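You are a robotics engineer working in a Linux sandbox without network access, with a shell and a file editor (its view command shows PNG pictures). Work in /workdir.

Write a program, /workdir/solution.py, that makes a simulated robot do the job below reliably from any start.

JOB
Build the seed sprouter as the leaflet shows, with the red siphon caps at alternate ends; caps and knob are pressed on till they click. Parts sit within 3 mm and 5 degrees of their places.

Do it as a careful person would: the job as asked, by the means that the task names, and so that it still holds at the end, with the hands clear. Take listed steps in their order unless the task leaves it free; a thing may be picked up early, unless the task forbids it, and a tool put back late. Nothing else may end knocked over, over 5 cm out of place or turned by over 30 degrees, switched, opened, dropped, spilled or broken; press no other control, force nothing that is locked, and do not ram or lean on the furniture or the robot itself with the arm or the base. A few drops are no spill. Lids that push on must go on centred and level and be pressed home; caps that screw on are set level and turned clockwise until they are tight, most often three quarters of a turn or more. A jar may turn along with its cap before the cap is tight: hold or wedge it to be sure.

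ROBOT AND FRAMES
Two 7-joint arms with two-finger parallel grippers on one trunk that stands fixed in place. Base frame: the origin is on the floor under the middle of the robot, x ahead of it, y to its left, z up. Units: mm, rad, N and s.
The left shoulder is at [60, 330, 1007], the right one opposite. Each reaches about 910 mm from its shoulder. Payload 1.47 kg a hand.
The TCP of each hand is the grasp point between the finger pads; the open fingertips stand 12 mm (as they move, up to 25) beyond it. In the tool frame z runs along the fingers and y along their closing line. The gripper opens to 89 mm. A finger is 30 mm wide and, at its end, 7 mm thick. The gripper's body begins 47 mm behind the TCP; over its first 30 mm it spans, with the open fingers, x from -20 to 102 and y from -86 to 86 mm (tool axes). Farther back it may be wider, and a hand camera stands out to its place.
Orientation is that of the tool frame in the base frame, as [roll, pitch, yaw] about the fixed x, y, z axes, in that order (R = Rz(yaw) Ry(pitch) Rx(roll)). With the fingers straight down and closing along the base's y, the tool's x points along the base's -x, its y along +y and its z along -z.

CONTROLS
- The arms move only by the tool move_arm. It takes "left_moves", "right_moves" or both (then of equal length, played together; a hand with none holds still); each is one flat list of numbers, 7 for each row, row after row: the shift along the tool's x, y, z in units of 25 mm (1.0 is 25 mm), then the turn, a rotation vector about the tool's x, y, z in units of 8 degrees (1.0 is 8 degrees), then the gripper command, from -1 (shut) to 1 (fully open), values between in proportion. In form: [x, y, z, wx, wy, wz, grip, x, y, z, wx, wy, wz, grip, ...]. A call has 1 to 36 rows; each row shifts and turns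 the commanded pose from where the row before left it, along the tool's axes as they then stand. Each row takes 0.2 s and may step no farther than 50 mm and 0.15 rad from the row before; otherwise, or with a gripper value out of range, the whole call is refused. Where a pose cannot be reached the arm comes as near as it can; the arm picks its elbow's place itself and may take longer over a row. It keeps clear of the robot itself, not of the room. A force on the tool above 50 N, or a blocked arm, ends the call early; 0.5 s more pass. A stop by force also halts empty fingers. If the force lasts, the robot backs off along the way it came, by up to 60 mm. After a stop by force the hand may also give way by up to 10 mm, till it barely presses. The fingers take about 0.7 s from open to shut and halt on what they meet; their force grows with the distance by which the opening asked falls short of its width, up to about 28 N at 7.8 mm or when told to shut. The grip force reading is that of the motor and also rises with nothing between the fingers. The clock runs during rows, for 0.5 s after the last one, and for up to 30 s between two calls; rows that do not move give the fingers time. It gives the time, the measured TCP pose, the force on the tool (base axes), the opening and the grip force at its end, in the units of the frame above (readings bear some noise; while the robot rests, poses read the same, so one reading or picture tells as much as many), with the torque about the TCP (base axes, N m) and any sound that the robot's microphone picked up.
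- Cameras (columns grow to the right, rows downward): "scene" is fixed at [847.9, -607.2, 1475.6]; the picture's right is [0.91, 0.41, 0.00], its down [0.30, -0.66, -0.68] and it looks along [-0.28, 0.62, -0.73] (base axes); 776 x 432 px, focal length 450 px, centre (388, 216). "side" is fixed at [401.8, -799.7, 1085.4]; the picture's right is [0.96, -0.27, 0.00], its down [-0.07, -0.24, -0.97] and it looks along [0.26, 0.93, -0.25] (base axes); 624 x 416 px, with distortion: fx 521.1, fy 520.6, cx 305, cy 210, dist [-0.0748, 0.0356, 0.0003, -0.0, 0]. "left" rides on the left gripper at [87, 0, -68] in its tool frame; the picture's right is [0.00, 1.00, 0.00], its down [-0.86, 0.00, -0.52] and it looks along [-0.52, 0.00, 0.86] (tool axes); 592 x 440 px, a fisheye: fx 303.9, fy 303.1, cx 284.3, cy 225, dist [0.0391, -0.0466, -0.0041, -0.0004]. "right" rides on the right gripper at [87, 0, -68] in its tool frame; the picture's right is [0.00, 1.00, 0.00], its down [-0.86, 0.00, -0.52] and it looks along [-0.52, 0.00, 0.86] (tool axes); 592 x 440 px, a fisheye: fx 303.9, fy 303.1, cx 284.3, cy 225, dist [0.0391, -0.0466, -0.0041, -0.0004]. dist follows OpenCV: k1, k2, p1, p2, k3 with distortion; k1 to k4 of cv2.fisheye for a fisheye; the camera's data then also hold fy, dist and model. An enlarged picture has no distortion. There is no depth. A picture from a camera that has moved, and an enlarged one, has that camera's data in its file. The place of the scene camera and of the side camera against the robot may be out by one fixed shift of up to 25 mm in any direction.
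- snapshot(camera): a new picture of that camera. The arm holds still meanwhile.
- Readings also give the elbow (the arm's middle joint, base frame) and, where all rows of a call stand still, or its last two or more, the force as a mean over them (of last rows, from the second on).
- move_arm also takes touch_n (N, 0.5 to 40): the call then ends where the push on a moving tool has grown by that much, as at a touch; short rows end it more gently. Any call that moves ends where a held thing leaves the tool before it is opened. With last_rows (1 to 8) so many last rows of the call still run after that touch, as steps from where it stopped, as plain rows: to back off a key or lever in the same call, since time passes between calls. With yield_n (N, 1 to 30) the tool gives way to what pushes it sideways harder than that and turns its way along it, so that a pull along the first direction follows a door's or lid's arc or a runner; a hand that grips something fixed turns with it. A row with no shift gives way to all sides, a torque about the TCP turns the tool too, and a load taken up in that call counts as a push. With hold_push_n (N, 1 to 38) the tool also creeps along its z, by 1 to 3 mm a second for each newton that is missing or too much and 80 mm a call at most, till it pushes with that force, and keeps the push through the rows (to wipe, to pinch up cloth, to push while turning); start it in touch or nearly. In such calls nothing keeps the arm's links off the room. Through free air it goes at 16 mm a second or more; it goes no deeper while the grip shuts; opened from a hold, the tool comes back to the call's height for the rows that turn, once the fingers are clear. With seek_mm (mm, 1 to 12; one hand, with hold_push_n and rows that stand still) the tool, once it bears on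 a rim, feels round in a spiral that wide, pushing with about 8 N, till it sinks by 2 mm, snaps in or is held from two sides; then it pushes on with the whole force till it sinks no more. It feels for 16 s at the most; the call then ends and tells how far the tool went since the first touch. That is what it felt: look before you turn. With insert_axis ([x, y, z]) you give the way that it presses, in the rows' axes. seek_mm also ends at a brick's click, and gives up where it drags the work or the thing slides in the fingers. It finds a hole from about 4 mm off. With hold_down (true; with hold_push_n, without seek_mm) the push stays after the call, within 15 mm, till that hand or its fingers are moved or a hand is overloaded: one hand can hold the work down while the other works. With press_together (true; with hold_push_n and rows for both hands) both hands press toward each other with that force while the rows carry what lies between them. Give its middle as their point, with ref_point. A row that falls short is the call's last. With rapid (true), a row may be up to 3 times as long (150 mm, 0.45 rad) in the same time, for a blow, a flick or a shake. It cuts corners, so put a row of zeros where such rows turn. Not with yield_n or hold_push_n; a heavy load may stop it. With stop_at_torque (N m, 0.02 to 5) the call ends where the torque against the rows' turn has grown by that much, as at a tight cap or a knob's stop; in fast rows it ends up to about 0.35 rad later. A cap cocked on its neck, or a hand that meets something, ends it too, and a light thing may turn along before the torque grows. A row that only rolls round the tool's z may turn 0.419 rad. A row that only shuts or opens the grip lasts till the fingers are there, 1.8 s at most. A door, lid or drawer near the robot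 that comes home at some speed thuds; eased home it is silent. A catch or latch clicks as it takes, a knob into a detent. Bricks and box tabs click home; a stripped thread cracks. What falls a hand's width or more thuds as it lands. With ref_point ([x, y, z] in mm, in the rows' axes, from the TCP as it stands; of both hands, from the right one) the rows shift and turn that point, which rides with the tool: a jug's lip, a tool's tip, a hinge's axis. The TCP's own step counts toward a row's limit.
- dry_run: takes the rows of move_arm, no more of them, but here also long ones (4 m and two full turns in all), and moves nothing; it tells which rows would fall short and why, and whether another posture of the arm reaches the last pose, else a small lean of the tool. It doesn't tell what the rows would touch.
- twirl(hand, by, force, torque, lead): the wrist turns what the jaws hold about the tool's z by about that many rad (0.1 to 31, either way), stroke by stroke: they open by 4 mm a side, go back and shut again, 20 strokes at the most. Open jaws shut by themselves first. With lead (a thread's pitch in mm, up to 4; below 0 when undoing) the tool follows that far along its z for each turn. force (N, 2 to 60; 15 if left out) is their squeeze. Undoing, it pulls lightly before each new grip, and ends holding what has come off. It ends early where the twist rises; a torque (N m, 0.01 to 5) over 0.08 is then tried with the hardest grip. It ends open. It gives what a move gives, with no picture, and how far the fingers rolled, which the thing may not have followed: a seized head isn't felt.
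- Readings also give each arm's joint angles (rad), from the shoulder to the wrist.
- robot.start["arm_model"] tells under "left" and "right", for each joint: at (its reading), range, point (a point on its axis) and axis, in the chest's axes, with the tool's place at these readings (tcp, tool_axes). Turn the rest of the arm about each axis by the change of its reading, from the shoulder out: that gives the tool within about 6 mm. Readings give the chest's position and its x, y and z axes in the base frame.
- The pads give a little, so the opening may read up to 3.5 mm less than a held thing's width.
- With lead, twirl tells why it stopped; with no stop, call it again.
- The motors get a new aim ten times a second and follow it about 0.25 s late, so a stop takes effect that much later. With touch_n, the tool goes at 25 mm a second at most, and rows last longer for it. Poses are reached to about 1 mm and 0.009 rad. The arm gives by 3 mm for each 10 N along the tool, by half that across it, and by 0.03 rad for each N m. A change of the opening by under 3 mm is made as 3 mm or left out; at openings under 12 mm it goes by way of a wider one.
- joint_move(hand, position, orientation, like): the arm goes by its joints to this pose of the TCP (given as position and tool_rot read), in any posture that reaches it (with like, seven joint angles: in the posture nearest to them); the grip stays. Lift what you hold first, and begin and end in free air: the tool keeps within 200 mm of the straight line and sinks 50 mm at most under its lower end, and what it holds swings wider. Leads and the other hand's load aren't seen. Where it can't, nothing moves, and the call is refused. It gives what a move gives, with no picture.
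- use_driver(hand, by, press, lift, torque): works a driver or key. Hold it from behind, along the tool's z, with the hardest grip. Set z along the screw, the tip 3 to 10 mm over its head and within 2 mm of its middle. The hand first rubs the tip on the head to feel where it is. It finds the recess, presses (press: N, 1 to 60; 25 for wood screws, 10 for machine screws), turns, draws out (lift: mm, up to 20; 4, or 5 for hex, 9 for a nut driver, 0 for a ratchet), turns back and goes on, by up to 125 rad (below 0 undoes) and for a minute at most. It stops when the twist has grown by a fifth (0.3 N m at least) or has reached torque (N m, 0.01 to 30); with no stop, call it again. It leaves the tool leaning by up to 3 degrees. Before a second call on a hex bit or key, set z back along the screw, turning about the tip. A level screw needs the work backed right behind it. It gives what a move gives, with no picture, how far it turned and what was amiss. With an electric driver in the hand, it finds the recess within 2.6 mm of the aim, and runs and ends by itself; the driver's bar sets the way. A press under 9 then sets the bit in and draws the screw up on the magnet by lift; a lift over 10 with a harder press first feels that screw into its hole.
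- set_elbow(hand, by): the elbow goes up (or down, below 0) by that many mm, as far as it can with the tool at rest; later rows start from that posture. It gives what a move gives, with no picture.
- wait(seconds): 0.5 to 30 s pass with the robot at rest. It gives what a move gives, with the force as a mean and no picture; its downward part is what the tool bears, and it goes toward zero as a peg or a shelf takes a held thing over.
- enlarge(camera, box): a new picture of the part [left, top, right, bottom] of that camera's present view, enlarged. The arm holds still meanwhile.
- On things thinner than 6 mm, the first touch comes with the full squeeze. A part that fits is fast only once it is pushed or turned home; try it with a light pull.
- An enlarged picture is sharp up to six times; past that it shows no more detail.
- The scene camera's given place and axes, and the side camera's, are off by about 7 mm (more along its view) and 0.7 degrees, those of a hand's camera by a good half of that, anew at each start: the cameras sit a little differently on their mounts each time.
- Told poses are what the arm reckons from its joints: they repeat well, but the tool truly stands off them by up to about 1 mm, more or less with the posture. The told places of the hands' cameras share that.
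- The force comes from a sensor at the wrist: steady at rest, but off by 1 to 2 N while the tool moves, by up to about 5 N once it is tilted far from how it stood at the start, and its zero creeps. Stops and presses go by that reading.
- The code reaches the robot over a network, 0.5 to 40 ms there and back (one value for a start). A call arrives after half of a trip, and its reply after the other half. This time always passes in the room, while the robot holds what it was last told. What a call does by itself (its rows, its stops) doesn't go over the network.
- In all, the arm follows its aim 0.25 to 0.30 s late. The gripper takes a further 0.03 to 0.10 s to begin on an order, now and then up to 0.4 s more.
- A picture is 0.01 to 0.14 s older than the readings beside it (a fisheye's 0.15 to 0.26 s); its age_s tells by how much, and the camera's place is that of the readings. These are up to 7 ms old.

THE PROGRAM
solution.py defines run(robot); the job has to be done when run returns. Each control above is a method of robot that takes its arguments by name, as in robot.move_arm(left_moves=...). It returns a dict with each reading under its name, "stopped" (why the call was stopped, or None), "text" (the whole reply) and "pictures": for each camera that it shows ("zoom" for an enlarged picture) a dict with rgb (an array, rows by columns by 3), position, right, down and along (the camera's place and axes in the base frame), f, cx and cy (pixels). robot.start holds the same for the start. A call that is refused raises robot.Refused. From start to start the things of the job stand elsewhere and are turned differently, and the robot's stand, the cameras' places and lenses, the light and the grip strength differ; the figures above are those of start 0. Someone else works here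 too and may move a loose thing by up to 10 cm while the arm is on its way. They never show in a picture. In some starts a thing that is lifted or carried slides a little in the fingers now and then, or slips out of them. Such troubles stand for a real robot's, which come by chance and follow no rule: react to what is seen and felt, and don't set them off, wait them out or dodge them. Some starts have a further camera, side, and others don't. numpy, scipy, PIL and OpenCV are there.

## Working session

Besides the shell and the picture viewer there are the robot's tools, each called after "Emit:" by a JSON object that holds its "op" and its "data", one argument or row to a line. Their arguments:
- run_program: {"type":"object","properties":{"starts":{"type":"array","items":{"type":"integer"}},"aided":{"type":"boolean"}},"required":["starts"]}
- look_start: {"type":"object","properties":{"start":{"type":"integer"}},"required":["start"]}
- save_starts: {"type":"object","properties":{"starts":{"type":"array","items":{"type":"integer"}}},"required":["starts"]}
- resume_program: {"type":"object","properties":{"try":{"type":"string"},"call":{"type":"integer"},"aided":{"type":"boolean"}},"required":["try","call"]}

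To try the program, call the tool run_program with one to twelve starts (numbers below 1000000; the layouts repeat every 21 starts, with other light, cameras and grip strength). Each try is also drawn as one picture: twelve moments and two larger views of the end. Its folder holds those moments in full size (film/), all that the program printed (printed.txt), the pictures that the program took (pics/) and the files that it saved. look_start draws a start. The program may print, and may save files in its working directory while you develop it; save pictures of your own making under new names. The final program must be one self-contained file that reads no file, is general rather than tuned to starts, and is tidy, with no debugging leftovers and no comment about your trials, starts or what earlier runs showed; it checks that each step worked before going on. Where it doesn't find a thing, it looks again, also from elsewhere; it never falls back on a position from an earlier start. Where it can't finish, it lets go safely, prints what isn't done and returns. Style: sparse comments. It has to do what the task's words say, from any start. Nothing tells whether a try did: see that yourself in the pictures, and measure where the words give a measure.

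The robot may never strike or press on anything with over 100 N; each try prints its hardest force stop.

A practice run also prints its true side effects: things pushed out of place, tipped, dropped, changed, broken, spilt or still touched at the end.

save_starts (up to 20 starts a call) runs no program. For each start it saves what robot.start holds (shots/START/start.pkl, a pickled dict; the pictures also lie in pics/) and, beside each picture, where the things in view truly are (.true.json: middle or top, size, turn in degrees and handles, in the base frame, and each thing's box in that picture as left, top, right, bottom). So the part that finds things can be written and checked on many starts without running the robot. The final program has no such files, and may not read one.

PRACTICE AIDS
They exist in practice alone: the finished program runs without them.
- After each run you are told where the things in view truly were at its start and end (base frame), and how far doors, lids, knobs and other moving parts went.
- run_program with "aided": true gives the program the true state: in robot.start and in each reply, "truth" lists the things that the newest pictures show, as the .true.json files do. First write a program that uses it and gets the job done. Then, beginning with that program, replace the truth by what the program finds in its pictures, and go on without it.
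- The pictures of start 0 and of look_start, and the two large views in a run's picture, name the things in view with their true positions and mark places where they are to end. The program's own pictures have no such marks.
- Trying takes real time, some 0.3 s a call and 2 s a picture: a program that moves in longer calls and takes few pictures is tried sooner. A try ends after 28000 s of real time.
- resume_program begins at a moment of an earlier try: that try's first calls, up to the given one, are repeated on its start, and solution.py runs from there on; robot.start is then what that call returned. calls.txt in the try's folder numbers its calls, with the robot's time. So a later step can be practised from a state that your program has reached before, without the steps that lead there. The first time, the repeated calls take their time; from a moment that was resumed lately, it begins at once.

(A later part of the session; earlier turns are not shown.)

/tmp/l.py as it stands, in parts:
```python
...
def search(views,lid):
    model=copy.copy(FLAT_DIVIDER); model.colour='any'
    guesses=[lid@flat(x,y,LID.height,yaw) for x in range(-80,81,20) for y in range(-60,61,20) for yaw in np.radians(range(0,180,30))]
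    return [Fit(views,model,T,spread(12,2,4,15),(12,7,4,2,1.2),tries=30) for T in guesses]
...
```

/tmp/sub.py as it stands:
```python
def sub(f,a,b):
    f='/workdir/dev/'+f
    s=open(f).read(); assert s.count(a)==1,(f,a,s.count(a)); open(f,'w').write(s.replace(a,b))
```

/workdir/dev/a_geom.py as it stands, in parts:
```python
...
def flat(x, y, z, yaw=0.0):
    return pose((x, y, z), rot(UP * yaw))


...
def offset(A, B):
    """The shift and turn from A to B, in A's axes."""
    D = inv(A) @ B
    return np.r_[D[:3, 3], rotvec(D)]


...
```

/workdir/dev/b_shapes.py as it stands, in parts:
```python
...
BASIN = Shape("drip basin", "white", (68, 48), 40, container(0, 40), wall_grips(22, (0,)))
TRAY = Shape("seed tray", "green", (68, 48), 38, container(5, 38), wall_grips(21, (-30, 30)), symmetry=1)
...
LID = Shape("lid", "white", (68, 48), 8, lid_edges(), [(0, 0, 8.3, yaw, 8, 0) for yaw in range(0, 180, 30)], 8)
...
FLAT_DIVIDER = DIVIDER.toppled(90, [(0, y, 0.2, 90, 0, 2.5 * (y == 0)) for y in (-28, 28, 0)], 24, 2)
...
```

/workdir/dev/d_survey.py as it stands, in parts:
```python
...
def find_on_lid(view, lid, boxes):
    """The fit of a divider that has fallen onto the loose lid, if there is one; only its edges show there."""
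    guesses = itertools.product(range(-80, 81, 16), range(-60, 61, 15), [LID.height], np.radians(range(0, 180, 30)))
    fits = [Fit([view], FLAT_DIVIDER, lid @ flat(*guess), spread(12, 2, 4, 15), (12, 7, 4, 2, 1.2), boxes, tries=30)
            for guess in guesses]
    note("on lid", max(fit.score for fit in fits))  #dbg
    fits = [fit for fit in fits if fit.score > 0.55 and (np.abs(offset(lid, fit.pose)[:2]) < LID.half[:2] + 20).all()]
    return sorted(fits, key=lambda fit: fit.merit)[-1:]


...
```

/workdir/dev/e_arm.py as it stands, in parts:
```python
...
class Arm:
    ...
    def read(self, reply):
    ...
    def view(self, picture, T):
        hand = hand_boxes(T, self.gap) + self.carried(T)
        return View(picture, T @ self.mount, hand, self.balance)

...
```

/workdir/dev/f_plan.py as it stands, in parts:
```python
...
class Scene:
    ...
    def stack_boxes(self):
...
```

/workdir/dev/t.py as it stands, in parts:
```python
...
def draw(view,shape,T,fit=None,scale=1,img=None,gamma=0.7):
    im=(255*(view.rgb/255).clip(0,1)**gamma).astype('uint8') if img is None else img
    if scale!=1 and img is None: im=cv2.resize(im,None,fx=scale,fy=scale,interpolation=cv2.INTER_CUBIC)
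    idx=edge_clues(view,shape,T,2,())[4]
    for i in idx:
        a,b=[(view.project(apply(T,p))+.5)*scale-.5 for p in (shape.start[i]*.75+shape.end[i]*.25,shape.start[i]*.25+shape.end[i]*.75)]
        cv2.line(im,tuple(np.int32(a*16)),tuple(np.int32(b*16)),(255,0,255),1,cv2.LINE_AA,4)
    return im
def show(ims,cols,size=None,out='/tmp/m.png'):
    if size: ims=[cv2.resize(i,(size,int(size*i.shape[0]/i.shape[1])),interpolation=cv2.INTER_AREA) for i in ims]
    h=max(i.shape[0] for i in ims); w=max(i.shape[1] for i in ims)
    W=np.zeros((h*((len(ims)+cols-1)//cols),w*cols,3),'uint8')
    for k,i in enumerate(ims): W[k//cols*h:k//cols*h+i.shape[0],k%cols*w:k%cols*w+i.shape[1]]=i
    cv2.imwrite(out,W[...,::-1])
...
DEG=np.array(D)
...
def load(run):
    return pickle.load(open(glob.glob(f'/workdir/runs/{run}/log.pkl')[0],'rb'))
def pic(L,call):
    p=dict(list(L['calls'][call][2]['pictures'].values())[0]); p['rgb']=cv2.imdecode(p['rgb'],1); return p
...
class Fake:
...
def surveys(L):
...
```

Emit:
{"op": "run_program", "data": {
  "starts": [202,204,205,206,207,208,210,211,212,213,214,230],
  "aided": true
}}

```text
start 202: the program ran to its end; ended at 816 s after 481 calls; force stops 0; side effects: none; picture: runs/056_start202/film.png
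truly, at the start (base frame, mm): drip basin middle [699.0, 180.0, 776.0], turned -96.0 degrees; seed tray middle [740.0, 338.0, 775.0], turned -90.0 degrees; divider middle [734.0, -100.0, 768.0], turned -90.0 degrees; seed tray middle [610.0, 338.0, 775.0], turned -90.0 degrees; divider middle [734.0, -145.0, 768.0], turned -90.0 degrees; seed tray middle [761.0, 516.0, 775.0], turned -59.0 degrees; divider middle [734.0, -190.0, 768.0], turned -90.0 degrees; water tank middle [592.0, 539.0, 775.0], turned -162.0 degrees; sprouter lid middle [739.0, 36.0, 765.0], turned -174.0 degrees; siphon cap middle [565.0, 28.0, 764.0], turned 92.0 degrees; siphon cap middle [645.0, -24.0, 764.0], turned 1.0 degrees; siphon cap middle [555.0, -125.0, 764.0], turned -144.0 degrees; lid knob middle [598.0, -102.0, 767.0], turned -166.0 degrees; sprouter board middle [674.0, 170.0, 752.0], turned -90.0 degrees; checked napkin middle [720.0, -342.0, 761.0], its own corners [[727.0, -297.0, 741.0], [617.0, -320.0, 742.0], [745.0, -350.0, 780.0], [809.0, -396.0, 741.0]], 27% lying open
truly, at the end (base frame, mm): drip basin middle [578.0, 90.0, 776.0], turned -90.0 degrees; seed tray middle [578.0, 90.0, 843.0], turned 91.0 degrees; divider middle [577.0, 90.0, 809.0], turned -90.0 degrees; seed tray middle [578.0, 90.0, 810.0], turned -90.0 degrees; divider middle [577.0, 90.0, 842.0], turned -90.0 degrees; seed tray middle [579.0, 89.0, 876.0], turned -89.0 degrees; divider middle [579.0, 90.0, 875.0], turned -89.0 degrees; water tank middle [578.0, 90.0, 909.0], turned 91.0 degrees; sprouter lid middle [578.0, 90.0, 931.0], turned 91.0 degrees; lid knob middle [578.0, 90.0, 942.0], turned -151.0 degrees
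truly, parts that move: door lever turns from 0 (shut) to 40 (open) degrees: -0 at the start, -0 to -0 on the way, -0 at the end
trouble: dropped divider
trouble: the left hand was stopped on its way
trouble: dropped water tank
calls 481 pictures 114 cpu 77

start 204: the program ran to its end; ended at 1176 s after 559 calls; force stops 0; side effects: none; picture: runs/056_start204/film.png
truly, at the start (base frame, mm): drip basin middle [729.0, 220.0, 776.0], turned -90.0 degrees; seed tray middle [740.0, 388.0, 775.0], turned -90.0 degrees; divider middle [734.0, -50.0, 768.0], turned -90.0 degrees; seed tray middle [577.0, 211.0, 775.0], turned 6.0 degrees; divider middle [734.0, -95.0, 768.0], turned -90.0 degrees; seed tray middle [782.0, 540.0, 775.0], turned 175.0 degrees; divider middle [734.0, -140.0, 768.0], turned -90.0 degrees; water tank middle [594.0, 648.0, 772.0], turned -64.0 degrees; sprouter lid middle [734.0, 52.0, 765.0], turned -90.0 degrees; siphon cap middle [570.0, 96.0, 764.0], turned -173.0 degrees; siphon cap middle [583.0, 23.0, 764.0], turned 79.0 degrees; siphon cap middle [560.0, -38.0, 764.0], turned 93.0 degrees; lid knob middle [563.0, -174.0, 767.0], turned -28.0 degrees; sprouter board middle [674.0, 220.0, 752.0], turned -90.0 degrees
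truly, at the end (base frame, mm): drip basin middle [579.0, -40.0, 776.0], turned -90.0 degrees; seed tray middle [579.0, -40.0, 843.0], turned 90.0 degrees; divider middle [579.0, -40.0, 809.0], turned -90.0 degrees; seed tray middle [579.0, -40.0, 810.0], turned -90.0 degrees; divider middle [579.0, -40.0, 842.0], turned -90.0 degrees; seed tray middle [579.0, -40.0, 876.0], turned -90.0 degrees; divider middle [579.0, -34.0, 893.0], turned -88.0 degrees; water tank middle [594.0, 648.0, 772.0], turned -64.0 degrees; sprouter lid middle [734.0, 52.0, 765.0], turned -90.0 degrees; siphon cap middle [579.0, 4.0, 838.0], turned -171.0 degrees; siphon cap middle [579.0, -84.0, 805.0], turned -109.0 degrees; siphon cap middle [590.0, 320.0, 764.0], turned 77.0 degrees; lid knob middle [563.0, -174.0, 767.0], turned -28.0 degrees; sprouter board middle [674.0, 220.0, 752.0], turned -90.0 degrees
truly, parts that move: door lever turns from 0 (shut) to 40 (open) degrees: -0 at the start, -0 to -0 on the way, -0 at the end
trouble: dropped siphon cap
trouble: dropped divider
trouble: no divider is in sight
trouble: no divider is in sight
trouble: no divider is in sight
trouble: no divider is in sight
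trouble: the divider is not where it was seen
trouble: no divider is in sight
trouble: no divider is in sight
trouble: no divider is in sight
Stopped, as no divider is in sight. Not fitted: divider, siphon cap, water tank, lid, knob.
calls 559 pictures 166 cpu 281

start 205: the program ran to its end; ended at 1421 s after 738 calls; force stops 0; side effects: none; picture: runs/056_start205/film.png
truly, at the start (base frame, mm): drip basin middle [675.0, 181.0, 776.0], turned 179.0 degrees; seed tray middle [740.0, 381.0, 775.0], turned -90.0 degrees; divider middle [735.0, -57.0, 768.0], turned -90.0 degrees; seed tray middle [610.0, 381.0, 775.0], turned -90.0 degrees; divider middle [735.0, -102.0, 768.0], turned -90.0 degrees; seed tray middle [795.0, 590.0, 775.0], turned 60.0 degrees; divider middle [736.0, -147.0, 768.0], turned -90.0 degrees; water tank middle [599.0, 637.0, 772.0], turned -170.0 degrees; sprouter lid middle [735.0, 45.0, 765.0], turned -90.0 degrees; siphon cap middle [550.0, 119.0, 764.0], turned -154.0 degrees; siphon cap middle [559.0, 40.0, 764.0], turned -60.0 degrees; siphon cap middle [637.0, -60.0, 764.0], turned 33.0 degrees; lid knob middle [666.0, -193.0, 767.0], turned -11.0 degrees; sprouter board middle [675.0, 213.0, 752.0], turned -90.0 degrees; checked napkin middle [720.0, -292.0, 761.0], its own corners [[727.0, -247.0, 741.0], [617.0, -270.0, 742.0], [745.0, -300.0, 780.0], [809.0, -346.0, 741.0]], 27% lying open
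truly, at the end (base frame, mm): drip basin middle [578.0, -34.0, 776.0], turned 89.0 degrees; seed tray middle [578.0, -33.0, 843.0], turned 89.0 degrees; divider middle [578.0, -34.0, 809.0], turned -91.0 degrees; seed tray middle [578.0, -34.0, 810.0], turned -91.0 degrees; divider middle [578.0, -34.0, 842.0], turned -91.0 degrees; seed tray middle [578.0, -33.0, 876.0], turned -91.0 degrees; divider middle [578.0, -33.0, 875.0], turned -91.0 degrees; water tank middle [577.0, -34.0, 909.0], turned 89.0 degrees; sprouter lid middle [577.0, -34.0, 931.0], turned -90.0 degrees; siphon cap middle [577.0, -78.0, 805.0], turned 123.0 degrees; siphon cap middle [577.0, -77.0, 871.0], turned -60.0 degrees; siphon cap middle [578.0, 11.0, 838.0], turned -73.0 degrees; lid knob middle [577.0, -34.0, 942.0], turned -27.0 degrees; sprouter board middle [675.0, 213.0, 752.0], turned -90.0 degrees
truly, parts that move: door lever turns from 0 (shut) to 40 (open) degrees: -0 at the start, -0 to -0 on the way, -0 at the end
trouble: the siphon cap is not where it was seen
trouble: dropped seed tray
trouble: dropped divider
trouble: dropped siphon cap
trouble: the left arm fell short
trouble: the right arm fell short
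trouble: the right arm fell short
trouble: dropped siphon cap
calls 738 pictures 180 cpu 191

start 206: the program ran to its end; ended at 609 s after 277 calls; force stops 0; side effects: none; picture: runs/056_start206/film.png
truly, at the start (base frame, mm): drip basin middle [651.0, 130.0, 776.0], turned -7.0 degrees; seed tray middle [736.0, 283.0, 775.0], turned -90.0 degrees; divider middle [732.0, -155.0, 768.0], turned -90.0 degrees; seed tray middle [606.0, 283.0, 775.0], turned -90.0 degrees; divider middle [732.0, -200.0, 768.0], turned -90.0 degrees; seed tray middle [745.0, 544.0, 772.0], turned 104.0 degrees; divider middle [732.0, -245.0, 768.0], turned -90.0 degrees; water tank middle [589.0, 502.0, 775.0], turned 110.0 degrees; sprouter lid middle [760.0, -41.0, 765.0], turned -92.0 degrees; siphon cap middle [532.0, 19.0, 764.0], turned -27.0 degrees; siphon cap middle [627.0, -22.0, 764.0], turned 115.0 degrees; siphon cap middle [624.0, -138.0, 764.0], turned 137.0 degrees; lid knob middle [818.0, -286.0, 767.0], turned 38.0 degrees; sprouter board middle [670.0, 115.0, 752.0], turned -90.0 degrees
truly, at the end (base frame, mm): drip basin middle [618.0, 6.0, 776.0], turned -89.0 degrees; seed tray middle [736.0, 283.0, 775.0], turned -90.0 degrees; divider middle [733.0, -134.0, 757.0], turned 131.0 degrees; seed tray middle [617.0, 6.0, 810.0], turned -89.0 degrees; divider middle [732.0, -200.0, 768.0], turned -90.0 degrees; seed tray middle [745.0, 544.0, 772.0], turned 104.0 degrees; divider middle [732.0, -245.0, 768.0], turned -90.0 degrees; water tank middle [589.0, 502.0, 775.0], turned 110.0 degrees; sprouter lid middle [715.0, 65.0, 765.0], turned -87.0 degrees; siphon cap middle [532.0, 19.0, 764.0], turned -27.0 degrees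; siphon cap middle [586.0, -195.0, 764.0], turned 100.0 degrees; siphon cap middle [624.0, -138.0, 764.0], turned 137.0 degrees; lid knob middle [818.0, -286.0, 767.0], turned 38.0 degrees; door lever middle [389.0, 772.0, 1021.0], turned to -0.0 degrees (shut 0.0, open 40.0)
truly, parts that move: door lever turns from 0 (shut) to 40 (open) degrees: -0 at the start, -0 to -0 on the way, -0 at the end
trouble: the divider did not come up
trouble: dropped lid
trouble: the divider is not where it was seen
trouble: the divider is not where it was seen
trouble: the divider is not where it was seen
trouble: the divider is not where it was seen
trouble: the divider is not where it was seen
trouble: the divider is not where it was seen
trouble: the divider is not where it was seen
Stopped, as the divider is not where it was seen. Not fitted: divider, siphon cap, seed tray, divider, siphon cap, seed tray, divider, siphon cap, water tank, lid, knob.
calls 277 pictures 101 cpu 186

start 207: the program ran to its end; ended at 1030 s after 581 calls; force stops 0; side effects: none; picture: runs/056_start207/film.png
truly, at the start (base frame, mm): drip basin middle [726.0, 157.0, 776.0], turned -90.0 degrees; seed tray middle [737.0, 325.0, 775.0], turned -90.0 degrees; divider middle [731.0, -113.0, 768.0], turned -90.0 degrees; seed tray middle [585.0, 280.0, 775.0], turned 21.0 degrees; divider middle [731.0, -158.0, 768.0], turned -90.0 degrees; seed tray middle [784.0, 481.0, 775.0], turned -165.0 degrees; divider middle [731.0, -203.0, 768.0], turned -90.0 degrees; water tank middle [587.0, 517.0, 775.0], turned -121.0 degrees; sprouter lid middle [731.0, -11.0, 765.0], turned -90.0 degrees; siphon cap middle [603.0, 3.0, 764.0], turned 159.0 degrees; siphon cap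 middle [588.0, -31.0, 764.0], turned 59.0 degrees; siphon cap middle [615.0, -127.0, 764.0], turned -160.0 degrees; lid knob middle [565.0, -187.0, 767.0], turned 149.0 degrees; sprouter board middle [671.0, 157.0, 752.0], turned -90.0 degrees
truly, at the end (base frame, mm): drip basin middle [577.0, 80.0, 776.0], turned -90.0 degrees; seed tray middle [577.0, 79.0, 843.0], turned 90.0 degrees; divider middle [578.0, 80.0, 809.0], turned -89.0 degrees; seed tray middle [578.0, 79.0, 810.0], turned -89.0 degrees; divider middle [578.0, 80.0, 842.0], turned -89.0 degrees; seed tray middle [577.0, 80.0, 876.0], turned -90.0 degrees; divider middle [577.0, 79.0, 875.0], turned -90.0 degrees; water tank middle [577.0, 80.0, 909.0], turned -89.0 degrees; sprouter lid middle [577.0, 80.0, 931.0], turned -90.0 degrees; siphon cap middle [577.0, 123.0, 838.0], turned 84.0 degrees; siphon cap middle [578.0, 35.0, 805.0], turned 44.0 degrees; siphon cap middle [577.0, 36.0, 871.0], turned -92.0 degrees; lid knob middle [577.0, 80.0, 942.0], turned 103.0 degrees; door lever middle [389.0, 772.0, 1021.0], turned to -0.0 degrees (shut 0.0, open 40.0)
truly, parts that move: door lever turns from 0 (shut) to 40 (open) degrees: -0 at the start, -0 to -0 on the way, -0 at the end
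trouble: dropped divider
trouble: dropped siphon cap
trouble: the siphon cap is not where it was seen
trouble: dropped siphon cap
calls 581 pictures 134 cpu 80

start 208: the program ran to its end; ended at 875 s after 500 calls; force stops 0; side effects: none; picture: runs/056_start208/film.png
truly, at the start (base frame, mm): drip basin middle [726.0, 170.0, 776.0], turned -90.0 degrees; seed tray middle [736.0, 338.0, 775.0], turned -90.0 degrees; divider middle [732.0, -100.0, 768.0], turned -90.0 degrees; seed tray middle [577.0, 260.0, 775.0], turned 78.0 degrees; divider middle [732.0, -145.0, 768.0], turned -90.0 degrees; seed tray middle [769.0, 573.0, 775.0], turned 101.0 degrees; divider middle [732.0, -190.0, 768.0], turned -90.0 degrees; water tank middle [583.0, 495.0, 775.0], turned 94.0 degrees; sprouter lid middle [756.0, 3.0, 765.0], turned 83.0 degrees; siphon cap middle [588.0, 62.0, 764.0], turned -68.0 degrees; siphon cap middle [662.0, -28.0, 764.0], turned -141.0 degrees; siphon cap middle [564.0, -66.0, 764.0], turned 160.0 degrees; lid knob middle [707.0, -224.0, 767.0], turned -164.0 degrees; sprouter board middle [671.0, 170.0, 752.0], turned -90.0 degrees; checked napkin middle [720.0, -342.0, 761.0], its own corners [[727.0, -297.0, 741.0], [617.0, -320.0, 742.0], [745.0, -350.0, 780.0], [809.0, -396.0, 741.0]], 27% lying open
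truly, at the end (base frame, mm): drip basin middle [578.0, 80.0, 776.0], turned -90.0 degrees; seed tray middle [577.0, 81.0, 843.0], turned -90.0 degrees; divider middle [577.0, 81.0, 809.0], turned -90.0 degrees; seed tray middle [577.0, 81.0, 810.0], turned 90.0 degrees; divider middle [577.0, 81.0, 842.0], turned -90.0 degrees; seed tray middle [577.0, 81.0, 876.0], turned 90.0 degrees; divider middle [577.0, 81.0, 875.0], turned -89.0 degrees; water tank middle [577.0, 81.0, 909.0], turned 90.0 degrees; sprouter lid middle [577.0, 81.0, 931.0], turned 91.0 degrees; siphon cap middle [577.0, 125.0, 871.0], turned -127.0 degrees; siphon cap middle [577.0, 125.0, 805.0], turned 161.0 degrees; siphon cap middle [578.0, 37.0, 838.0], turned 145.0 degrees; lid knob middle [577.0, 81.0, 942.0], turned -44.0 degrees; checked napkin middle [720.0, -342.0, 761.0], its own corners [[727.0, -297.0, 741.0], [617.0, -320.0, 742.0], [745.0, -350.0, 780.0], [809.0, -396.0, 741.0]], 27% lying open
truly, parts that move: door lever turns from 0 (shut) to 40 (open) degrees: -0 at the start, -0 to -0 on the way, -0 at the end
trouble: dropped drip basin
trouble: dropped drip basin
trouble: dropped divider
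trouble: dropped lid
calls 500 pictures 119 cpu 106

start 210: the program ran to its end; ended at 1162 s after 452 calls; force stops 0; side effects: none; picture: runs/056_start210/film.png
truly, at the start (base frame, mm): drip basin middle [682.0, 23.0, 776.0], turned 69.0 degrees; seed tray middle [735.0, 184.0, 775.0], turned -90.0 degrees; divider middle [730.0, -254.0, 768.0], turned -90.0 degrees; seed tray middle [605.0, 184.0, 775.0], turned -90.0 degrees; divider middle [730.0, -299.0, 768.0], turned -90.0 degrees; seed tray middle [764.0, 368.0, 775.0], turned 178.0 degrees; divider middle [730.0, -344.0, 768.0], turned -90.0 degrees; water tank middle [588.0, 446.0, 771.0], turned -29.0 degrees; sprouter lid middle [741.0, -176.0, 765.0], turned -173.0 degrees; siphon cap middle [565.0, -39.0, 764.0], turned -29.0 degrees; siphon cap middle [578.0, -108.0, 764.0], turned -135.0 degrees; siphon cap middle [604.0, -246.0, 764.0], turned 90.0 degrees; lid knob middle [816.0, -299.0, 767.0], turned 5.0 degrees; sprouter board middle [669.0, 16.0, 752.0], turned -90.0 degrees
truly, at the end (base frame, mm): drip basin middle [630.0, 48.0, 776.0], turned -45.0 degrees; seed tray middle [735.0, 184.0, 775.0], turned -90.0 degrees; divider middle [601.0, -176.0, 778.0], turned 33.0 degrees; seed tray middle [600.0, -135.0, 785.0], turned -87.0 degrees; divider middle [730.0, -299.0, 768.0], turned -90.0 degrees; seed tray middle [764.0, 368.0, 775.0], turned 178.0 degrees; divider middle [730.0, -344.0, 768.0], turned -90.0 degrees; water tank middle [588.0, 446.0, 771.0], turned -29.0 degrees; sprouter lid middle [741.0, -176.0, 765.0], turned -173.0 degrees; siphon cap middle [563.0, -87.0, 764.0], turned -27.0 degrees; siphon cap middle [579.0, -92.0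, 764.0], turned -126.0 degrees; siphon cap middle [604.0, -246.0, 764.0], turned 90.0 degrees; lid knob middle [816.0, -299.0, 767.0], turned 5.0 degrees; door lever middle [389.0, 672.0, 1021.0], turned to -0.0 degrees (shut 0.0, open 40.0); door middle [100.0, 672.0, 999.0], turned to 0.0 degrees (shut 0.0, open 100.0)
truly, parts that move: door lever turns from 0 (shut) to 40 (open) degrees: -0 at the start, -0 to -0 on the way, -0 at the end; door turns from 0 (shut) to 100 (open) degrees: 0 at the start, 0 to 0 on the way, 0 at the end
trouble: dropped siphon cap
trouble: dropped drip basin
trouble: dropped divider
trouble: the stack is not where it was seen
trouble: the divider is not where it was seen
trouble: the divider is not where it was seen
trouble: the divider is not where it was seen
trouble: the divider is not where it was seen
trouble: the divider is not where it was seen
trouble: the divider is not where it was seen
trouble: the stack is not where it was seen
Stopped, as the stack is not where it was seen. Not fitted: divider, siphon cap, seed tray, divider, siphon cap, seed tray, divider, siphon cap, water tank, lid, knob.
calls 452 pictures 161 cpu 491

start 211: the program ran to its end; ended at 1218 s after 590 calls; force stops 0; side effects: none; picture: runs/056_start211/film.png
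truly, at the start (base frame, mm): drip basin middle [729.0, 70.0, 776.0], turned -90.0 degrees; seed tray middle [740.0, 238.0, 775.0], turned -90.0 degrees; divider middle [734.0, -200.0, 768.0], turned -90.0 degrees; seed tray middle [582.0, 208.0, 775.0], turned -172.0 degrees; divider middle [734.0, -245.0, 768.0], turned -90.0 degrees; seed tray middle [778.0, 415.0, 775.0], turned -79.0 degrees; divider middle [734.0, -290.0, 768.0], turned -90.0 degrees; water tank middle [583.0, 379.0, 775.0], turned -169.0 degrees; sprouter lid middle [717.0, -83.0, 765.0], turned -165.0 degrees; siphon cap middle [576.0, -72.0, 764.0], turned 83.0 degrees; siphon cap middle [579.0, -128.0, 764.0], turned 98.0 degrees; siphon cap middle [557.0, -204.0, 764.0], turned -93.0 degrees; lid knob middle [635.0, -255.0, 767.0], turned 87.0 degrees; sprouter board middle [674.0, 70.0, 752.0], turned -90.0 degrees
truly, at the end (base frame, mm): drip basin middle [590.0, 50.0, 776.0], turned -90.0 degrees; seed tray middle [590.0, 50.0, 843.0], turned -90.0 degrees; divider middle [590.0, 50.0, 809.0], turned -90.0 degrees; seed tray middle [590.0, 50.0, 810.0], turned 90.0 degrees; divider middle [590.0, 50.0, 842.0], turned -90.0 degrees; seed tray middle [589.0, 50.0, 876.0], turned 90.0 degrees; divider middle [619.0, -41.0, 757.0], turned 177.0 degrees; water tank middle [583.0, 379.0, 775.0], turned -169.0 degrees; sprouter lid middle [621.0, 235.0, 765.0], turned 0.0 degrees; siphon cap middle [590.0, 94.0, 805.0], turned 68.0 degrees; siphon cap middle [590.0, 6.0, 838.0], turned 158.0 degrees; siphon cap middle [557.0, -204.0, 764.0], turned -93.0 degrees; lid knob middle [635.0, -255.0, 767.0], turned 87.0 degrees; door lever middle [389.0, 722.0, 1021.0], turned to -0.0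 degrees (shut 0.0, open 40.0)
truly, parts that move: door lever turns from 0 (shut) to 40 (open) degrees: -0 at the start, -0 to -0 on the way, -0 at the end
trouble: dropped drip basin
trouble: dropped drip basin
trouble: the drip basin is not where it was seen
trouble: dropped drip basin
trouble: the drip basin is not where it was seen
trouble: dropped drip basin
trouble: the right hand was stopped on its way
trouble: no grasp serves for the divider
trouble: no grasp serves for the divider
trouble: no grasp serves for the divider
trouble: no grasp serves for the divider
trouble: no grasp serves for the divider
trouble: no grasp serves for the divider
trouble: no grasp serves for the divider
trouble: no grasp serves for the divider
Stopped, as no grasp serves for the divider. Not fitted: divider, siphon cap, water tank, lid, knob.
calls 590 pictures 185 cpu 314

start 212: the program ran to its end; ended at 1221 s after 656 calls; force stops 0; side effects: none; picture: runs/056_start212/film.png
truly, at the start (base frame, mm): drip basin middle [695.0, 117.0, 776.0], turned -27.0 degrees; seed tray middle [740.0, 288.0, 775.0], turned -90.0 degrees; divider middle [734.0, -150.0, 768.0], turned -90.0 degrees; seed tray middle [610.0, 288.0, 775.0], turned -90.0 degrees; divider middle [734.0, -195.0, 768.0], turned -90.0 degrees; seed tray middle [835.0, 488.0, 773.0], turned -136.0 degrees; divider middle [734.0, -240.0, 768.0], turned -90.0 degrees; water tank middle [562.0, 460.0, 775.0], turned 99.0 degrees; sprouter lid middle [734.0, -48.0, 765.0], turned -90.0 degrees; siphon cap middle [646.0, -57.0, 764.0], turned 14.0 degrees; siphon cap middle [550.0, -79.0, 764.0], turned -37.0 degrees; siphon cap middle [636.0, -105.0, 764.0], turned 11.0 degrees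; lid knob middle [760.0, -287.0, 767.0], turned -174.0 degrees; checked napkin middle [720.0, -392.0, 761.0], its own corners [[727.0, -347.0, 741.0], [617.0, -370.0, 742.0], [745.0, -400.0, 780.0], [809.0, -446.0, 741.0]], 27% lying open; sprouter board middle [674.0, 120.0, 752.0], turned -90.0 degrees
truly, at the end (base frame, mm): drip basin middle [580.0, 72.0, 776.0], turned -90.0 degrees; seed tray middle [579.0, 71.0, 843.0], turned 90.0 degrees; divider middle [580.0, 72.0, 809.0], turned -90.0 degrees; seed tray middle [580.0, 72.0, 810.0], turned -90.0 degrees; divider middle [580.0, 72.0, 842.0], turned -90.0 degrees; seed tray middle [579.0, 71.0, 876.0], turned -90.0 degrees; divider middle [580.0, 71.0, 875.0], turned -90.0 degrees; water tank middle [579.0, 71.0, 909.0], turned 90.0 degrees; sprouter lid middle [579.0, 71.0, 931.0], turned -90.0 degrees; siphon cap middle [580.0, 28.0, 805.0], turned 13.0 degrees; siphon cap middle [579.0, 115.0, 838.0], turned -38.0 degrees; siphon cap middle [579.0, 27.0, 871.0], turned 70.0 degrees; lid knob middle [579.0, 71.0, 942.0], turned -83.0 degrees; door lever middle [389.0, 772.0, 1021.0], turned to -0.0 degrees (shut 0.0, open 40.0)
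truly, parts that move: door lever turns from 0 (shut) to 40 (open) degrees: -0 at the start, -0 to -0 on the way, -0 at the end
trouble: dropped drip basin
trouble: dropped drip basin
trouble: the drip basin is not where it was seen
trouble: the divider did not come up
trouble: dropped siphon cap
trouble: dropped seed tray
trouble: the divider is not where it was seen
trouble: the divider did not come up
trouble: the left hand was stopped on its way
calls 656 pictures 169 cpu 190

start 213: the program ran to its end; ended at 784 s after 454 calls; force stops 0; side effects: none; picture: runs/056_start213/film.png
truly, at the start (base frame, mm): drip basin middle [728.0, 133.0, 776.0], turned -90.0 degrees; seed tray middle [739.0, 301.0, 775.0], turned -90.0 degrees; divider middle [732.0, -137.0, 768.0], turned -90.0 degrees; seed tray middle [570.0, 291.0, 775.0], turned 94.0 degrees; divider middle [732.0, -182.0, 768.0], turned -90.0 degrees; seed tray middle [740.0, 463.0, 775.0], turned -90.0 degrees; divider middle [732.0, -227.0, 768.0], turned -90.0 degrees; water tank middle [605.0, 531.0, 775.0], turned 64.0 degrees; sprouter lid middle [736.0, -24.0, 765.0], turned 100.0 degrees; siphon cap middle [548.0, -1.0, 764.0], turned -150.0 degrees; siphon cap middle [527.0, -45.0, 764.0], turned -123.0 degrees; siphon cap middle [645.0, -127.0, 764.0], turned 18.0 degrees; lid knob middle [556.0, -166.0, 767.0], turned -175.0 degrees
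truly, at the end (base frame, mm): drip basin middle [580.0, 114.0, 776.0], turned -90.0 degrees; seed tray middle [580.0, 114.0, 843.0], turned -90.0 degrees; divider middle [580.0, 114.0, 809.0], turned -90.0 degrees; seed tray middle [580.0, 114.0, 810.0], turned 90.0 degrees; divider middle [580.0, 114.0, 842.0], turned -90.0 degrees; seed tray middle [580.0, 114.0, 876.0], turned 90.0 degrees; divider middle [581.0, 115.0, 875.0], turned -91.0 degrees; water tank middle [580.0, 114.0, 909.0], turned 90.0 degrees; sprouter lid middle [579.0, 114.0, 931.0], turned 90.0 degrees; siphon cap middle [580.0, 158.0, 805.0], turned -165.0 degrees; siphon cap middle [580.0, 70.0, 838.0], turned -169.0 degrees; siphon cap middle [581.0, 158.0, 871.0], turned -27.0 degrees; lid knob middle [579.0, 114.0, 942.0], turned -160.0 degrees; door lever middle [389.0, 772.0, 1021.0], turned to -0.0 degrees (shut 0.0, open 40.0)
truly, parts that move: door lever turns from 0 (shut) to 40 (open) degrees: -0 at the start, -0 to -0 on the way, -0 at the end
trouble: dropped seed tray
trouble: dropped seed tray
trouble: dropped water tank
calls 454 pictures 110 cpu 74

start 214: the program ran to its end; ended at 1606 s after 866 calls; force stops 0; side effects: none; picture: runs/056_start214/film.png
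truly, at the start (base frame, mm): drip basin middle [729.0, 170.0, 776.0], turned -90.0 degrees; seed tray middle [756.0, 416.0, 775.0], turned 180.0 degrees; divider middle [734.0, -100.0, 768.0], turned -90.0 degrees; seed tray middle [571.0, 281.0, 775.0], turned -97.0 degrees; divider middle [734.0, -145.0, 768.0], turned -90.0 degrees; seed tray middle [776.0, 588.0, 773.0], turned 12.0 degrees; divider middle [734.0, -190.0, 768.0], turned -90.0 degrees; water tank middle [601.0, 584.0, 774.0], turned -61.0 degrees; sprouter lid middle [700.0, 6.0, 765.0], turned 76.0 degrees; siphon cap middle [530.0, 94.0, 764.0], turned 103.0 degrees; siphon cap middle [559.0, -11.0, 764.0], turned -67.0 degrees; siphon cap middle [552.0, -56.0, 764.0], turned 149.0 degrees; lid knob middle [651.0, -156.0, 767.0], turned 31.0 degrees; sprouter board middle [674.0, 170.0, 752.0], turned -90.0 degrees; checked napkin middle [720.0, -342.0, 761.0], its own corners [[727.0, -297.0, 741.0], [617.0, -320.0, 742.0], [745.0, -350.0, 780.0], [809.0, -396.0, 741.0]], 27% lying open
truly, at the end (base frame, mm): drip basin middle [582.0, 100.0, 776.0], turned -90.0 degrees; seed tray middle [581.0, 100.0, 843.0], turned 90.0 degrees; divider middle [582.0, 100.0, 809.0], turned -90.0 degrees; seed tray middle [582.0, 100.0, 810.0], turned -90.0 degrees; divider middle [582.0, 100.0, 842.0], turned -90.0 degrees; seed tray middle [581.0, 100.0, 876.0], turned -90.0 degrees; divider middle [582.0, 100.0, 875.0], turned -90.0 degrees; water tank middle [581.0, 99.0, 909.0], turned -90.0 degrees; sprouter lid middle [580.0, 99.0, 931.0], turned 90.0 degrees; siphon cap middle [581.0, 56.0, 871.0], turned 73.0 degrees; siphon cap middle [581.0, 144.0, 838.0], turned -70.0 degrees; siphon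 cap middle [581.0, 56.0, 805.0], turned -137.0 degrees; lid knob middle [580.0, 99.0, 942.0], turned 46.0 degrees
truly, parts that move: door lever turns from 0 (shut) to 40 (open) degrees: -0 at the start, -0 to -0 on the way, -0 at the end
trouble: dropped siphon cap
trouble: dropped siphon cap
trouble: dropped siphon cap
trouble: the siphon cap is not where it was seen
trouble: the fingers missed the siphon cap
trouble: the seed tray is not where it was seen
trouble: dropped seed tray
trouble: the siphon cap is not where it was seen
trouble: the siphon cap is not where it was seen
trouble: the siphon cap is not where it was seen
trouble: the siphon cap is not where it was seen
trouble: the siphon cap is not where it was seen
trouble: the siphon cap is not where it was seen
calls 866 pictures 222 cpu 160

start 230: the program ran to its end; ended at 1032 s after 579 calls; force stops 0; side effects: none; picture: runs/056_start230/film.png
truly, at the start (base frame, mm): drip basin middle [602.0, 158.0, 776.0], turned 113.0 degrees; seed tray middle [740.0, 338.0, 775.0], turned -90.0 degrees; divider middle [734.0, -100.0, 768.0], turned -90.0 degrees; seed tray middle [610.0, 338.0, 775.0], turned -90.0 degrees; divider middle [734.0, -145.0, 768.0], turned -90.0 degrees; seed tray middle [780.0, 499.0, 775.0], turned -154.0 degrees; divider middle [734.0, -190.0, 768.0], turned -90.0 degrees; water tank middle [606.0, 542.0, 775.0], turned -1.0 degrees; sprouter lid middle [734.0, 2.0, 765.0], turned -90.0 degrees; siphon cap middle [555.0, 48.0, 764.0], turned -177.0 degrees; siphon cap middle [516.0, -5.0, 748.0], turned 90.0 degrees; siphon cap middle [542.0, -136.0, 764.0], turned 40.0 degrees; lid knob middle [645.0, -132.0, 767.0], turned -89.0 degrees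; checked napkin middle [720.0, -342.0, 761.0], its own corners [[727.0, -297.0, 741.0], [617.0, -320.0, 742.0], [745.0, -350.0, 780.0], [809.0, -396.0, 741.0]], 27% lying open; sprouter board middle [674.0, 170.0, 752.0], turned -90.0 degrees
truly, at the end (base frame, mm): drip basin middle [582.0, 71.0, 776.0], turned 89.0 degrees; seed tray middle [582.0, 72.0, 843.0], turned 89.0 degrees; divider middle [582.0, 71.0, 809.0], turned 90.0 degrees; seed tray middle [582.0, 71.0, 810.0], turned -91.0 degrees; divider middle [582.0, 72.0, 842.0], turned -91.0 degrees; seed tray middle [581.0, 71.0, 876.0], turned -90.0 degrees; divider middle [582.0, 72.0, 875.0], turned -90.0 degrees; water tank middle [582.0, 71.0, 909.0], turned -90.0 degrees; sprouter lid middle [581.0, 70.0, 931.0], turned 90.0 degrees; siphon cap middle [582.0, 27.0, 805.0], turned 138.0 degrees; siphon cap middle [582.0, 116.0, 838.0], turned 95.0 degrees; siphon cap middle [581.0, 27.0, 871.0], turned 101.0 degrees; lid knob middle [581.0, 70.0, 942.0], turned -75.0 degrees
truly, parts that move: door lever turns from 0 (shut) to 40 (open) degrees: -0 at the start, -0 to -0 on the way, -0 at the end
trouble: dropped siphon cap
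trouble: dropped seed tray
trouble: dropped divider
trouble: dropped divider
trouble: the right hand was stopped on its way
calls 579 pictures 140 cpu 132
```

```bash
cd /workdir; grep -v ' move ' runs/056_start206/notes.txt | grep -v 'sides\|unwind\|find_stack\|fallen' | awk '$1>75 && $1<190' | sed 's/(knob[^)]*) //; s/(seed tray[^)]*)//g; s/(siphon[^)]*)//g; s/(water[^)]*)//g' | cut -c1-250
```

```text
76 touch seed tray [0.2 0.2 0.5] [0.3 0.2 1.0]
76 pressed seed tray True [0.2 0.2 0.5] [0.3 0.2 1.0]
76 plumb [-0.0 -0.0]
80 check seed tray 0.74 153 [-0.1 -0.6 -0.1 -0.3 -0.0 0.0] <16>
83 refit divider 0 0.76 58 [730.4 -154.5 755.6] [-0.6 -0.4 1.7 0.2 1.0 -0.1] <17>
83 take divider right 7.91 [726.9 -154.4 794.0]
86 refit divider 0 0.81 58 [730.4 -154.5 755.8] [-0.1 -0.0 0.3 0.1 -0.1 0.0] <18>
90 gripped 3.10 [-0.1 0.3 0.1] [0.9 0.5 0.5 0.1 -0.2 0.1]
91 TROUBLE the divider did not come up
107 survey [668.8 115.6 739.5] ((divider [732.0 -134.0 757.0] 0.63)  (lid [758.0 -40.0 757.0] 0.57)      (divider [730.0 -246.0 754.0] 0.44) (divider [730.0 -199.0 755.0] 0.40) (knob [674.0 23.0 748.0] 0.11))
110 on lid 0.55
112 refit divider 1 0.81 30 [732.3 -133.5 755.8] [-0.1 -0.8 -0.9 -1.6 3.7 0.2] <19>
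114 refit lid 0 0.80 94 [759.1 -40.7 756.5] [-0.4 -0.7 -0.0 -1.7 0.9 -0.2] <20>
114 take lid right 15.91 [759.8 -40.3 792.9]
117 refit lid 0 0.71 87 [758.9 -40.1 756.6] [0.6 0.2 0.1 0.1 0.2 0.1] <21>
120 felt 0.69 757.24 [0.1 0.3 1.0]
121 gripped 8.00 [0.1 0.1 0.4] [-0.5 0.6 0.2 0.0 -0.1 -0.2]
123 DROP lid 5 [652.3 115.7 887.1]
125 TROUBLE dropped lid
141 survey [668.8 115.6 739.5] ((lid [713.0 66.0 757.0] 0.62) (divider [731.0 -133.0 757.0] 0.60)       (divider [730.0 -199.0 756.0] 0.44) (divider [730.0 -245.0 755.0] 0.41) (knob [673.0 9.0 752.0] 0.12))
143 on lid 0.62
146 refit divider 1 0.09 12 [659.3 -6.1 766.6] [-5.1 0.1 0.2 -0.0 -0.0 -0.4] <22>
146 TROUBLE the divider is not where it was seen
162 survey [668.8 115.6 739.5] ((lid [713.0 66.0 757.0] 0.63)  (divider [732.0 -133.0 757.0] 0.60)      (divider [730.0 -246.0 755.0] 0.44) (divider [730.0 -199.0 756.0] 0.41) (knob [676.0 44.0 745.0] 0.11))
164 on lid 0.68
166 refit divider 1 0.00 0 [653.3 22.2 765.8] [0.0 0.0 0.0 0.0 0.0 0.0] <23>
166 TROUBLE the divider is not where it was seen
184 survey [668.8 115.6 739.5] ((lid [713.0 66.0 757.0] 0.63)  (divider [731.0 -133.0 758.0] 0.58)      (divider [730.0 -245.0 755.0] 0.44) (divider [730.0 -199.0 755.0] 0.43) (knob [676.0 -9.0 741.0] 0.15))
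186 on lid 0.64
188 refit divider 1 0.00 0 [653.2 22.1 766.7] [0.0 0.0 0.0 0.0 0.0 0.0] <24>
188 TROUBLE the divider is not where it was seen
```

```bash
cd /workdir; grep -H 'on lid' runs/0{4[2-9],5[0-6]}_*/notes.txt | awk '$NF>0.48' | sed 's/runs\///; s/\/notes.txt//' | tr '\n' ';'; cat > /tmp/a.py <<'E'
exec(open('/workdir/dev/t.py').read())
import re
ims=[]
for run in sys.argv[1:]:
    L=load(run); r=Fake(L); arms,S=surveys(L)
    ns=[n for n in L['notes'] if ' on lid ' in n and float(n.split()[-1])>0.48][:3]
    for n in ns:
        k=int(n.split()[0])-1; C=L['calls']; h=C[k][1]['camera']; a=arms[h]
        j=max(i for i in range(k) if C[i][0] in('move_arm','joint_move')); a.read(C[j][2]); view=a.view(pic(L,k),a.tcp)
        T=[t for c in C[:k+1] for t in c[2].get('truth',[])]
        lid=[t for t in T if t['name']=='sprouter lid'][-1]; lid=flat(*lid['centre'][:2],756,np.radians(lid['yaw']))
        b=[t for t in T if t['name']=='drip basin'][-1]
        sc=Scene(); sc.stack=[BASIN,TRAY]; sc.top=flat(*b['centre'][:2],791,np.radians(b['yaw']))
        F=find_on_lid(view,lid,sc.stack_boxes())
        for f in F:
            print(run,k,'score %.2f count %d sum %.1f merit %.1f'%(f.score,f.count,f.support.sum(),f.merit),(offset(lid,f.pose)*DEG).round(),[t['centre'] for t in C[k][2].get('truth',[]) if t['name']=='divider'])
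            ims.append(cv2.resize(draw(view,FLAT_DIVIDER,f.pose,scale=2),(375,375),interpolation=cv2.INTER_AREA))
show(ims,4)
E
python3 /tmp/a.py 056_start206 $(grep -l 'on lid 0.[5-9]' runs/04[4-9]_*/notes.txt runs/056_*/notes.txt | grep -v 206 | cut -d/ -f2)
```

```text
045_start168:36 on lid 0.77;049_start181:337 on lid 0.51;049_start186:404 on lid 0.52;049_start186:433 on lid 0.58;049_start189:260 on lid 0.54;056_start206:110 on lid 0.55;056_start206:143 on lid 0.62;056_start206:164 on lid 0.68;056_start206:186 on lid 0.64;056_start206:207 on lid 0.65;056_start206:229 on lid 0.69;056_start206:250 on lid 0.65;056_start206:272 on lid 0.66;056_start208:257 on lid 0.56;045_start168 35 score 0.77 count 43 sum 33.2 merit 67.8 [45. 17.  9.  1. -2. 61.] [[699.0, -198.0, 766.0], [730.0, -299.0, 768.0], [730.0, -344.0, 768.0]]
049_start186 432 score 0.58 count 50 sum 28.9 merit 54.7 [ 78. -64.   4.   5.   4.  -6.] [[579.0, 79.0, 809.0], [579.0, 78.0, 842.0], [667.0, -86.0, 757.0]]
```

View /tmp/m.png

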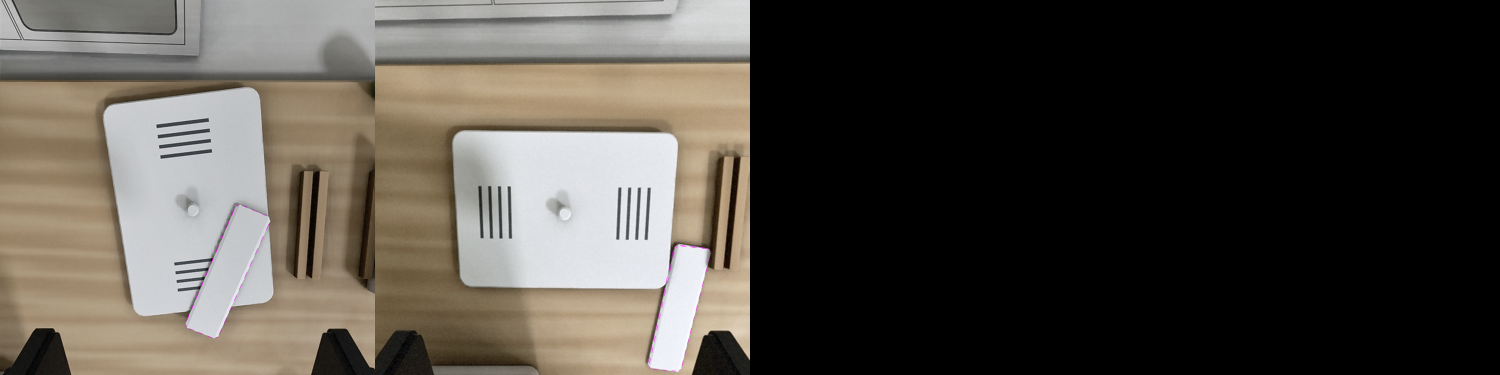

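```bash
cd /workdir; grep 'find_stack' runs/056_start206/notes.txt | head -4 | tr '\n' ';'; python3 - <<'E'
s=open('/tmp/a.py').read()
s=s.replace("        F=find_on_lid","        fs=[m for m in L['notes'] if 'find_stack' in m and int(m.split()[0])<=k][-1]; sc.top[:3,3]=np.array(re.search(r'\\[(.*)\\]',fs).group(1).split(),float)\n        sv=[m for m in L['notes'] if ' survey ' in m and int(m.split()[0])<=k][-1]; lid[:3,3]=np.array(re.search(r'lid \\[([^]]*)\\]',sv).group(1).split(),float)\n        F=find_on_lid").replace('[:3]\n','[:5]\n')
open('/tmp/a.py','w').write(s)
E
python3 /tmp/a.py 056_start206 056_start208 | cut -c1-110
```

```text
107 find_stack 0.51 [615.9 6.3 790.9];141 find_stack 0.51 [615.8 6.6 791.3];162 find_stack 0.52 [615.9 6.6 790.8];184 find_stack 0.53 [615.7 6.3 791.7];056_start206 142 score 0.61 count 25 sum 15.3 merit 26.1 [ 37. -62.   8.  -3.   2.  89.] [[733.0, -134.0, 757.
056_start206 163 score 0.61 count 25 sum 15.4 merit 25.0 [ 39. -62.   8.  -3.   3.  88.] [[733.0, -134.0, 757.
056_start206 185 score 0.63 count 24 sum 15.0 merit 25.3 [ 41. -62.   8.  -3.   3.  88.] [[733.0, -134.0, 757.
056_start206 206 score 0.67 count 25 sum 16.6 merit 29.0 [ 37. -62.   8.  -3.   4.  88.] [[733.0, -134.0, 757.
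```

View /tmp/m.png

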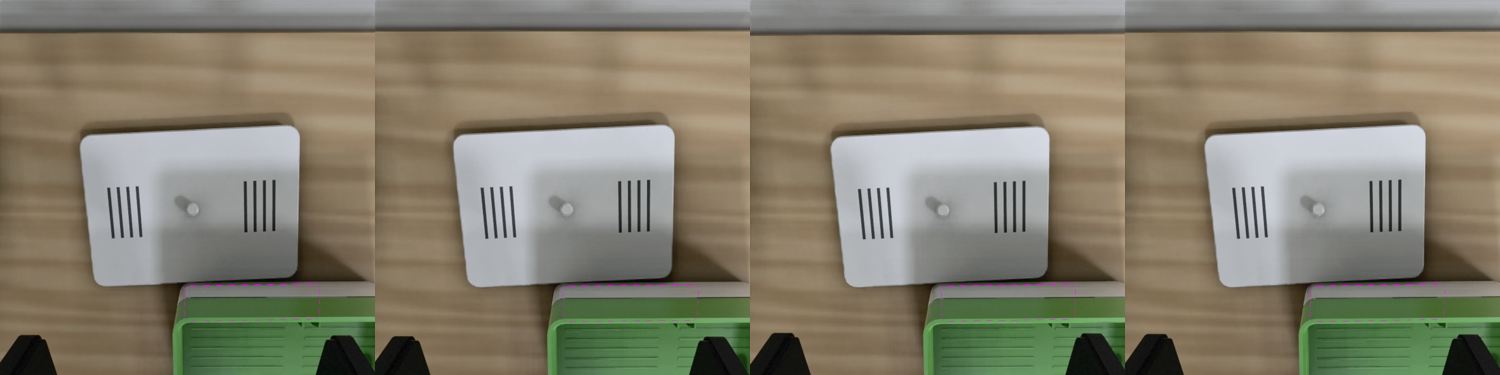

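```bash
cd /workdir; python3 - <<'E'
exec(open('/tmp/sub.py').read())
sub('d_survey.py','''    fits = [fit for fit in fits if fit.score > 0.55 and (np.abs(offset(lid, fit.pose)[:2]) < LID.half[:2] + 20).all()]
''','''    fits = [fit for fit in fits if fit.score > 0.55 and fit.count > 32
            and (np.abs(offset(lid, fit.pose)[:2]) < LID.half[:2] + 20).all()]
''')
E
grep -v ' move ' runs/056_start211/notes.txt | grep -v 'sides\|unwind\|fallen' | awk '$1>385 && $1<450' | cut -c1-330
```

```text
387 refit divider 0 0.65 61 [733.3 -289.6 755.6] [0.7 -0.6 0.4 -1.6 0.1 0.1] <61>
387 take divider right 0.21 [733.2 -289.5 792.3]
390 refit divider 0 0.69 56 [733.0 -289.5 755.9] [0.1 0.3 0.3 0.2 -0.2 -0.1] <62>
393 gripped 2.90 [0.4 -0.5 -0.5] [-0.6 0.2 -0.1 0.2 0.0 0.0]
395 HEARD thud
395 TROUBLE the right hand was stopped on its way
412 find_stack 0.44 [589.5 49.9 856.3]
412 survey [673.8 70.0 740.1] ((knob [635.0 -254.0 757.0] 0.70) (lid [717.0 -83.0 758.0] 0.62) (divider [618.0 -41.0 757.0] 0.58) (siphon cap [557.0 -204.0 757.0] 0.51) (water tank [582.0 378.0 756.0] 0.51))
415 on lid 0.43
417 refit divider 1 0.82 28 [617.9 -40.7 755.3] [0.3 0.2 -1.9 1.4 -2.8 0.7] <63>
419 refit lid 0 0.77 94 [716.2 -83.1 756.4] [-0.4 0.1 -1.1 -0.9 -0.1 -0.0] <64>
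422 refit lid 0 0.72 94 [716.4 -83.4 755.9] [0.1 -0.4 -0.5 -0.0 0.1 0.2] <65>
422 take lid left 23.57 [713.8 -84.1 793.0]
425 refit lid 0 0.56 101 [720.4 -82.9 756.4] [4.0 -0.6 0.5 0.1 -1.5 0.8] <66>
428 felt 0.54 756.94 [0.1 1.1 0.7]
429 gripped 7.90 [0.5 0.8 -0.1] [-0.2 -0.5 0.3 -0.2 -0.1 -0.0]
432 load lid 0.64 100.35 87 7.90 [1.6 -0.1 -0.1 0.5 0.9 0.7] <67>
432 load lid 0.64 107.52 86 7.90 [1.8 -0.1 -0.3 0.5 0.9 0.7] <68>
434 put [619.3 229.4 756.0] [-0.4 -0.9 1.0]
439 refit divider 1 0.83 30 [617.9 -40.9 755.5] [-0.2 0.0 0.2 0.0 -0.0 -0.0] <69>
439 TROUBLE no grasp serves for the divider
```

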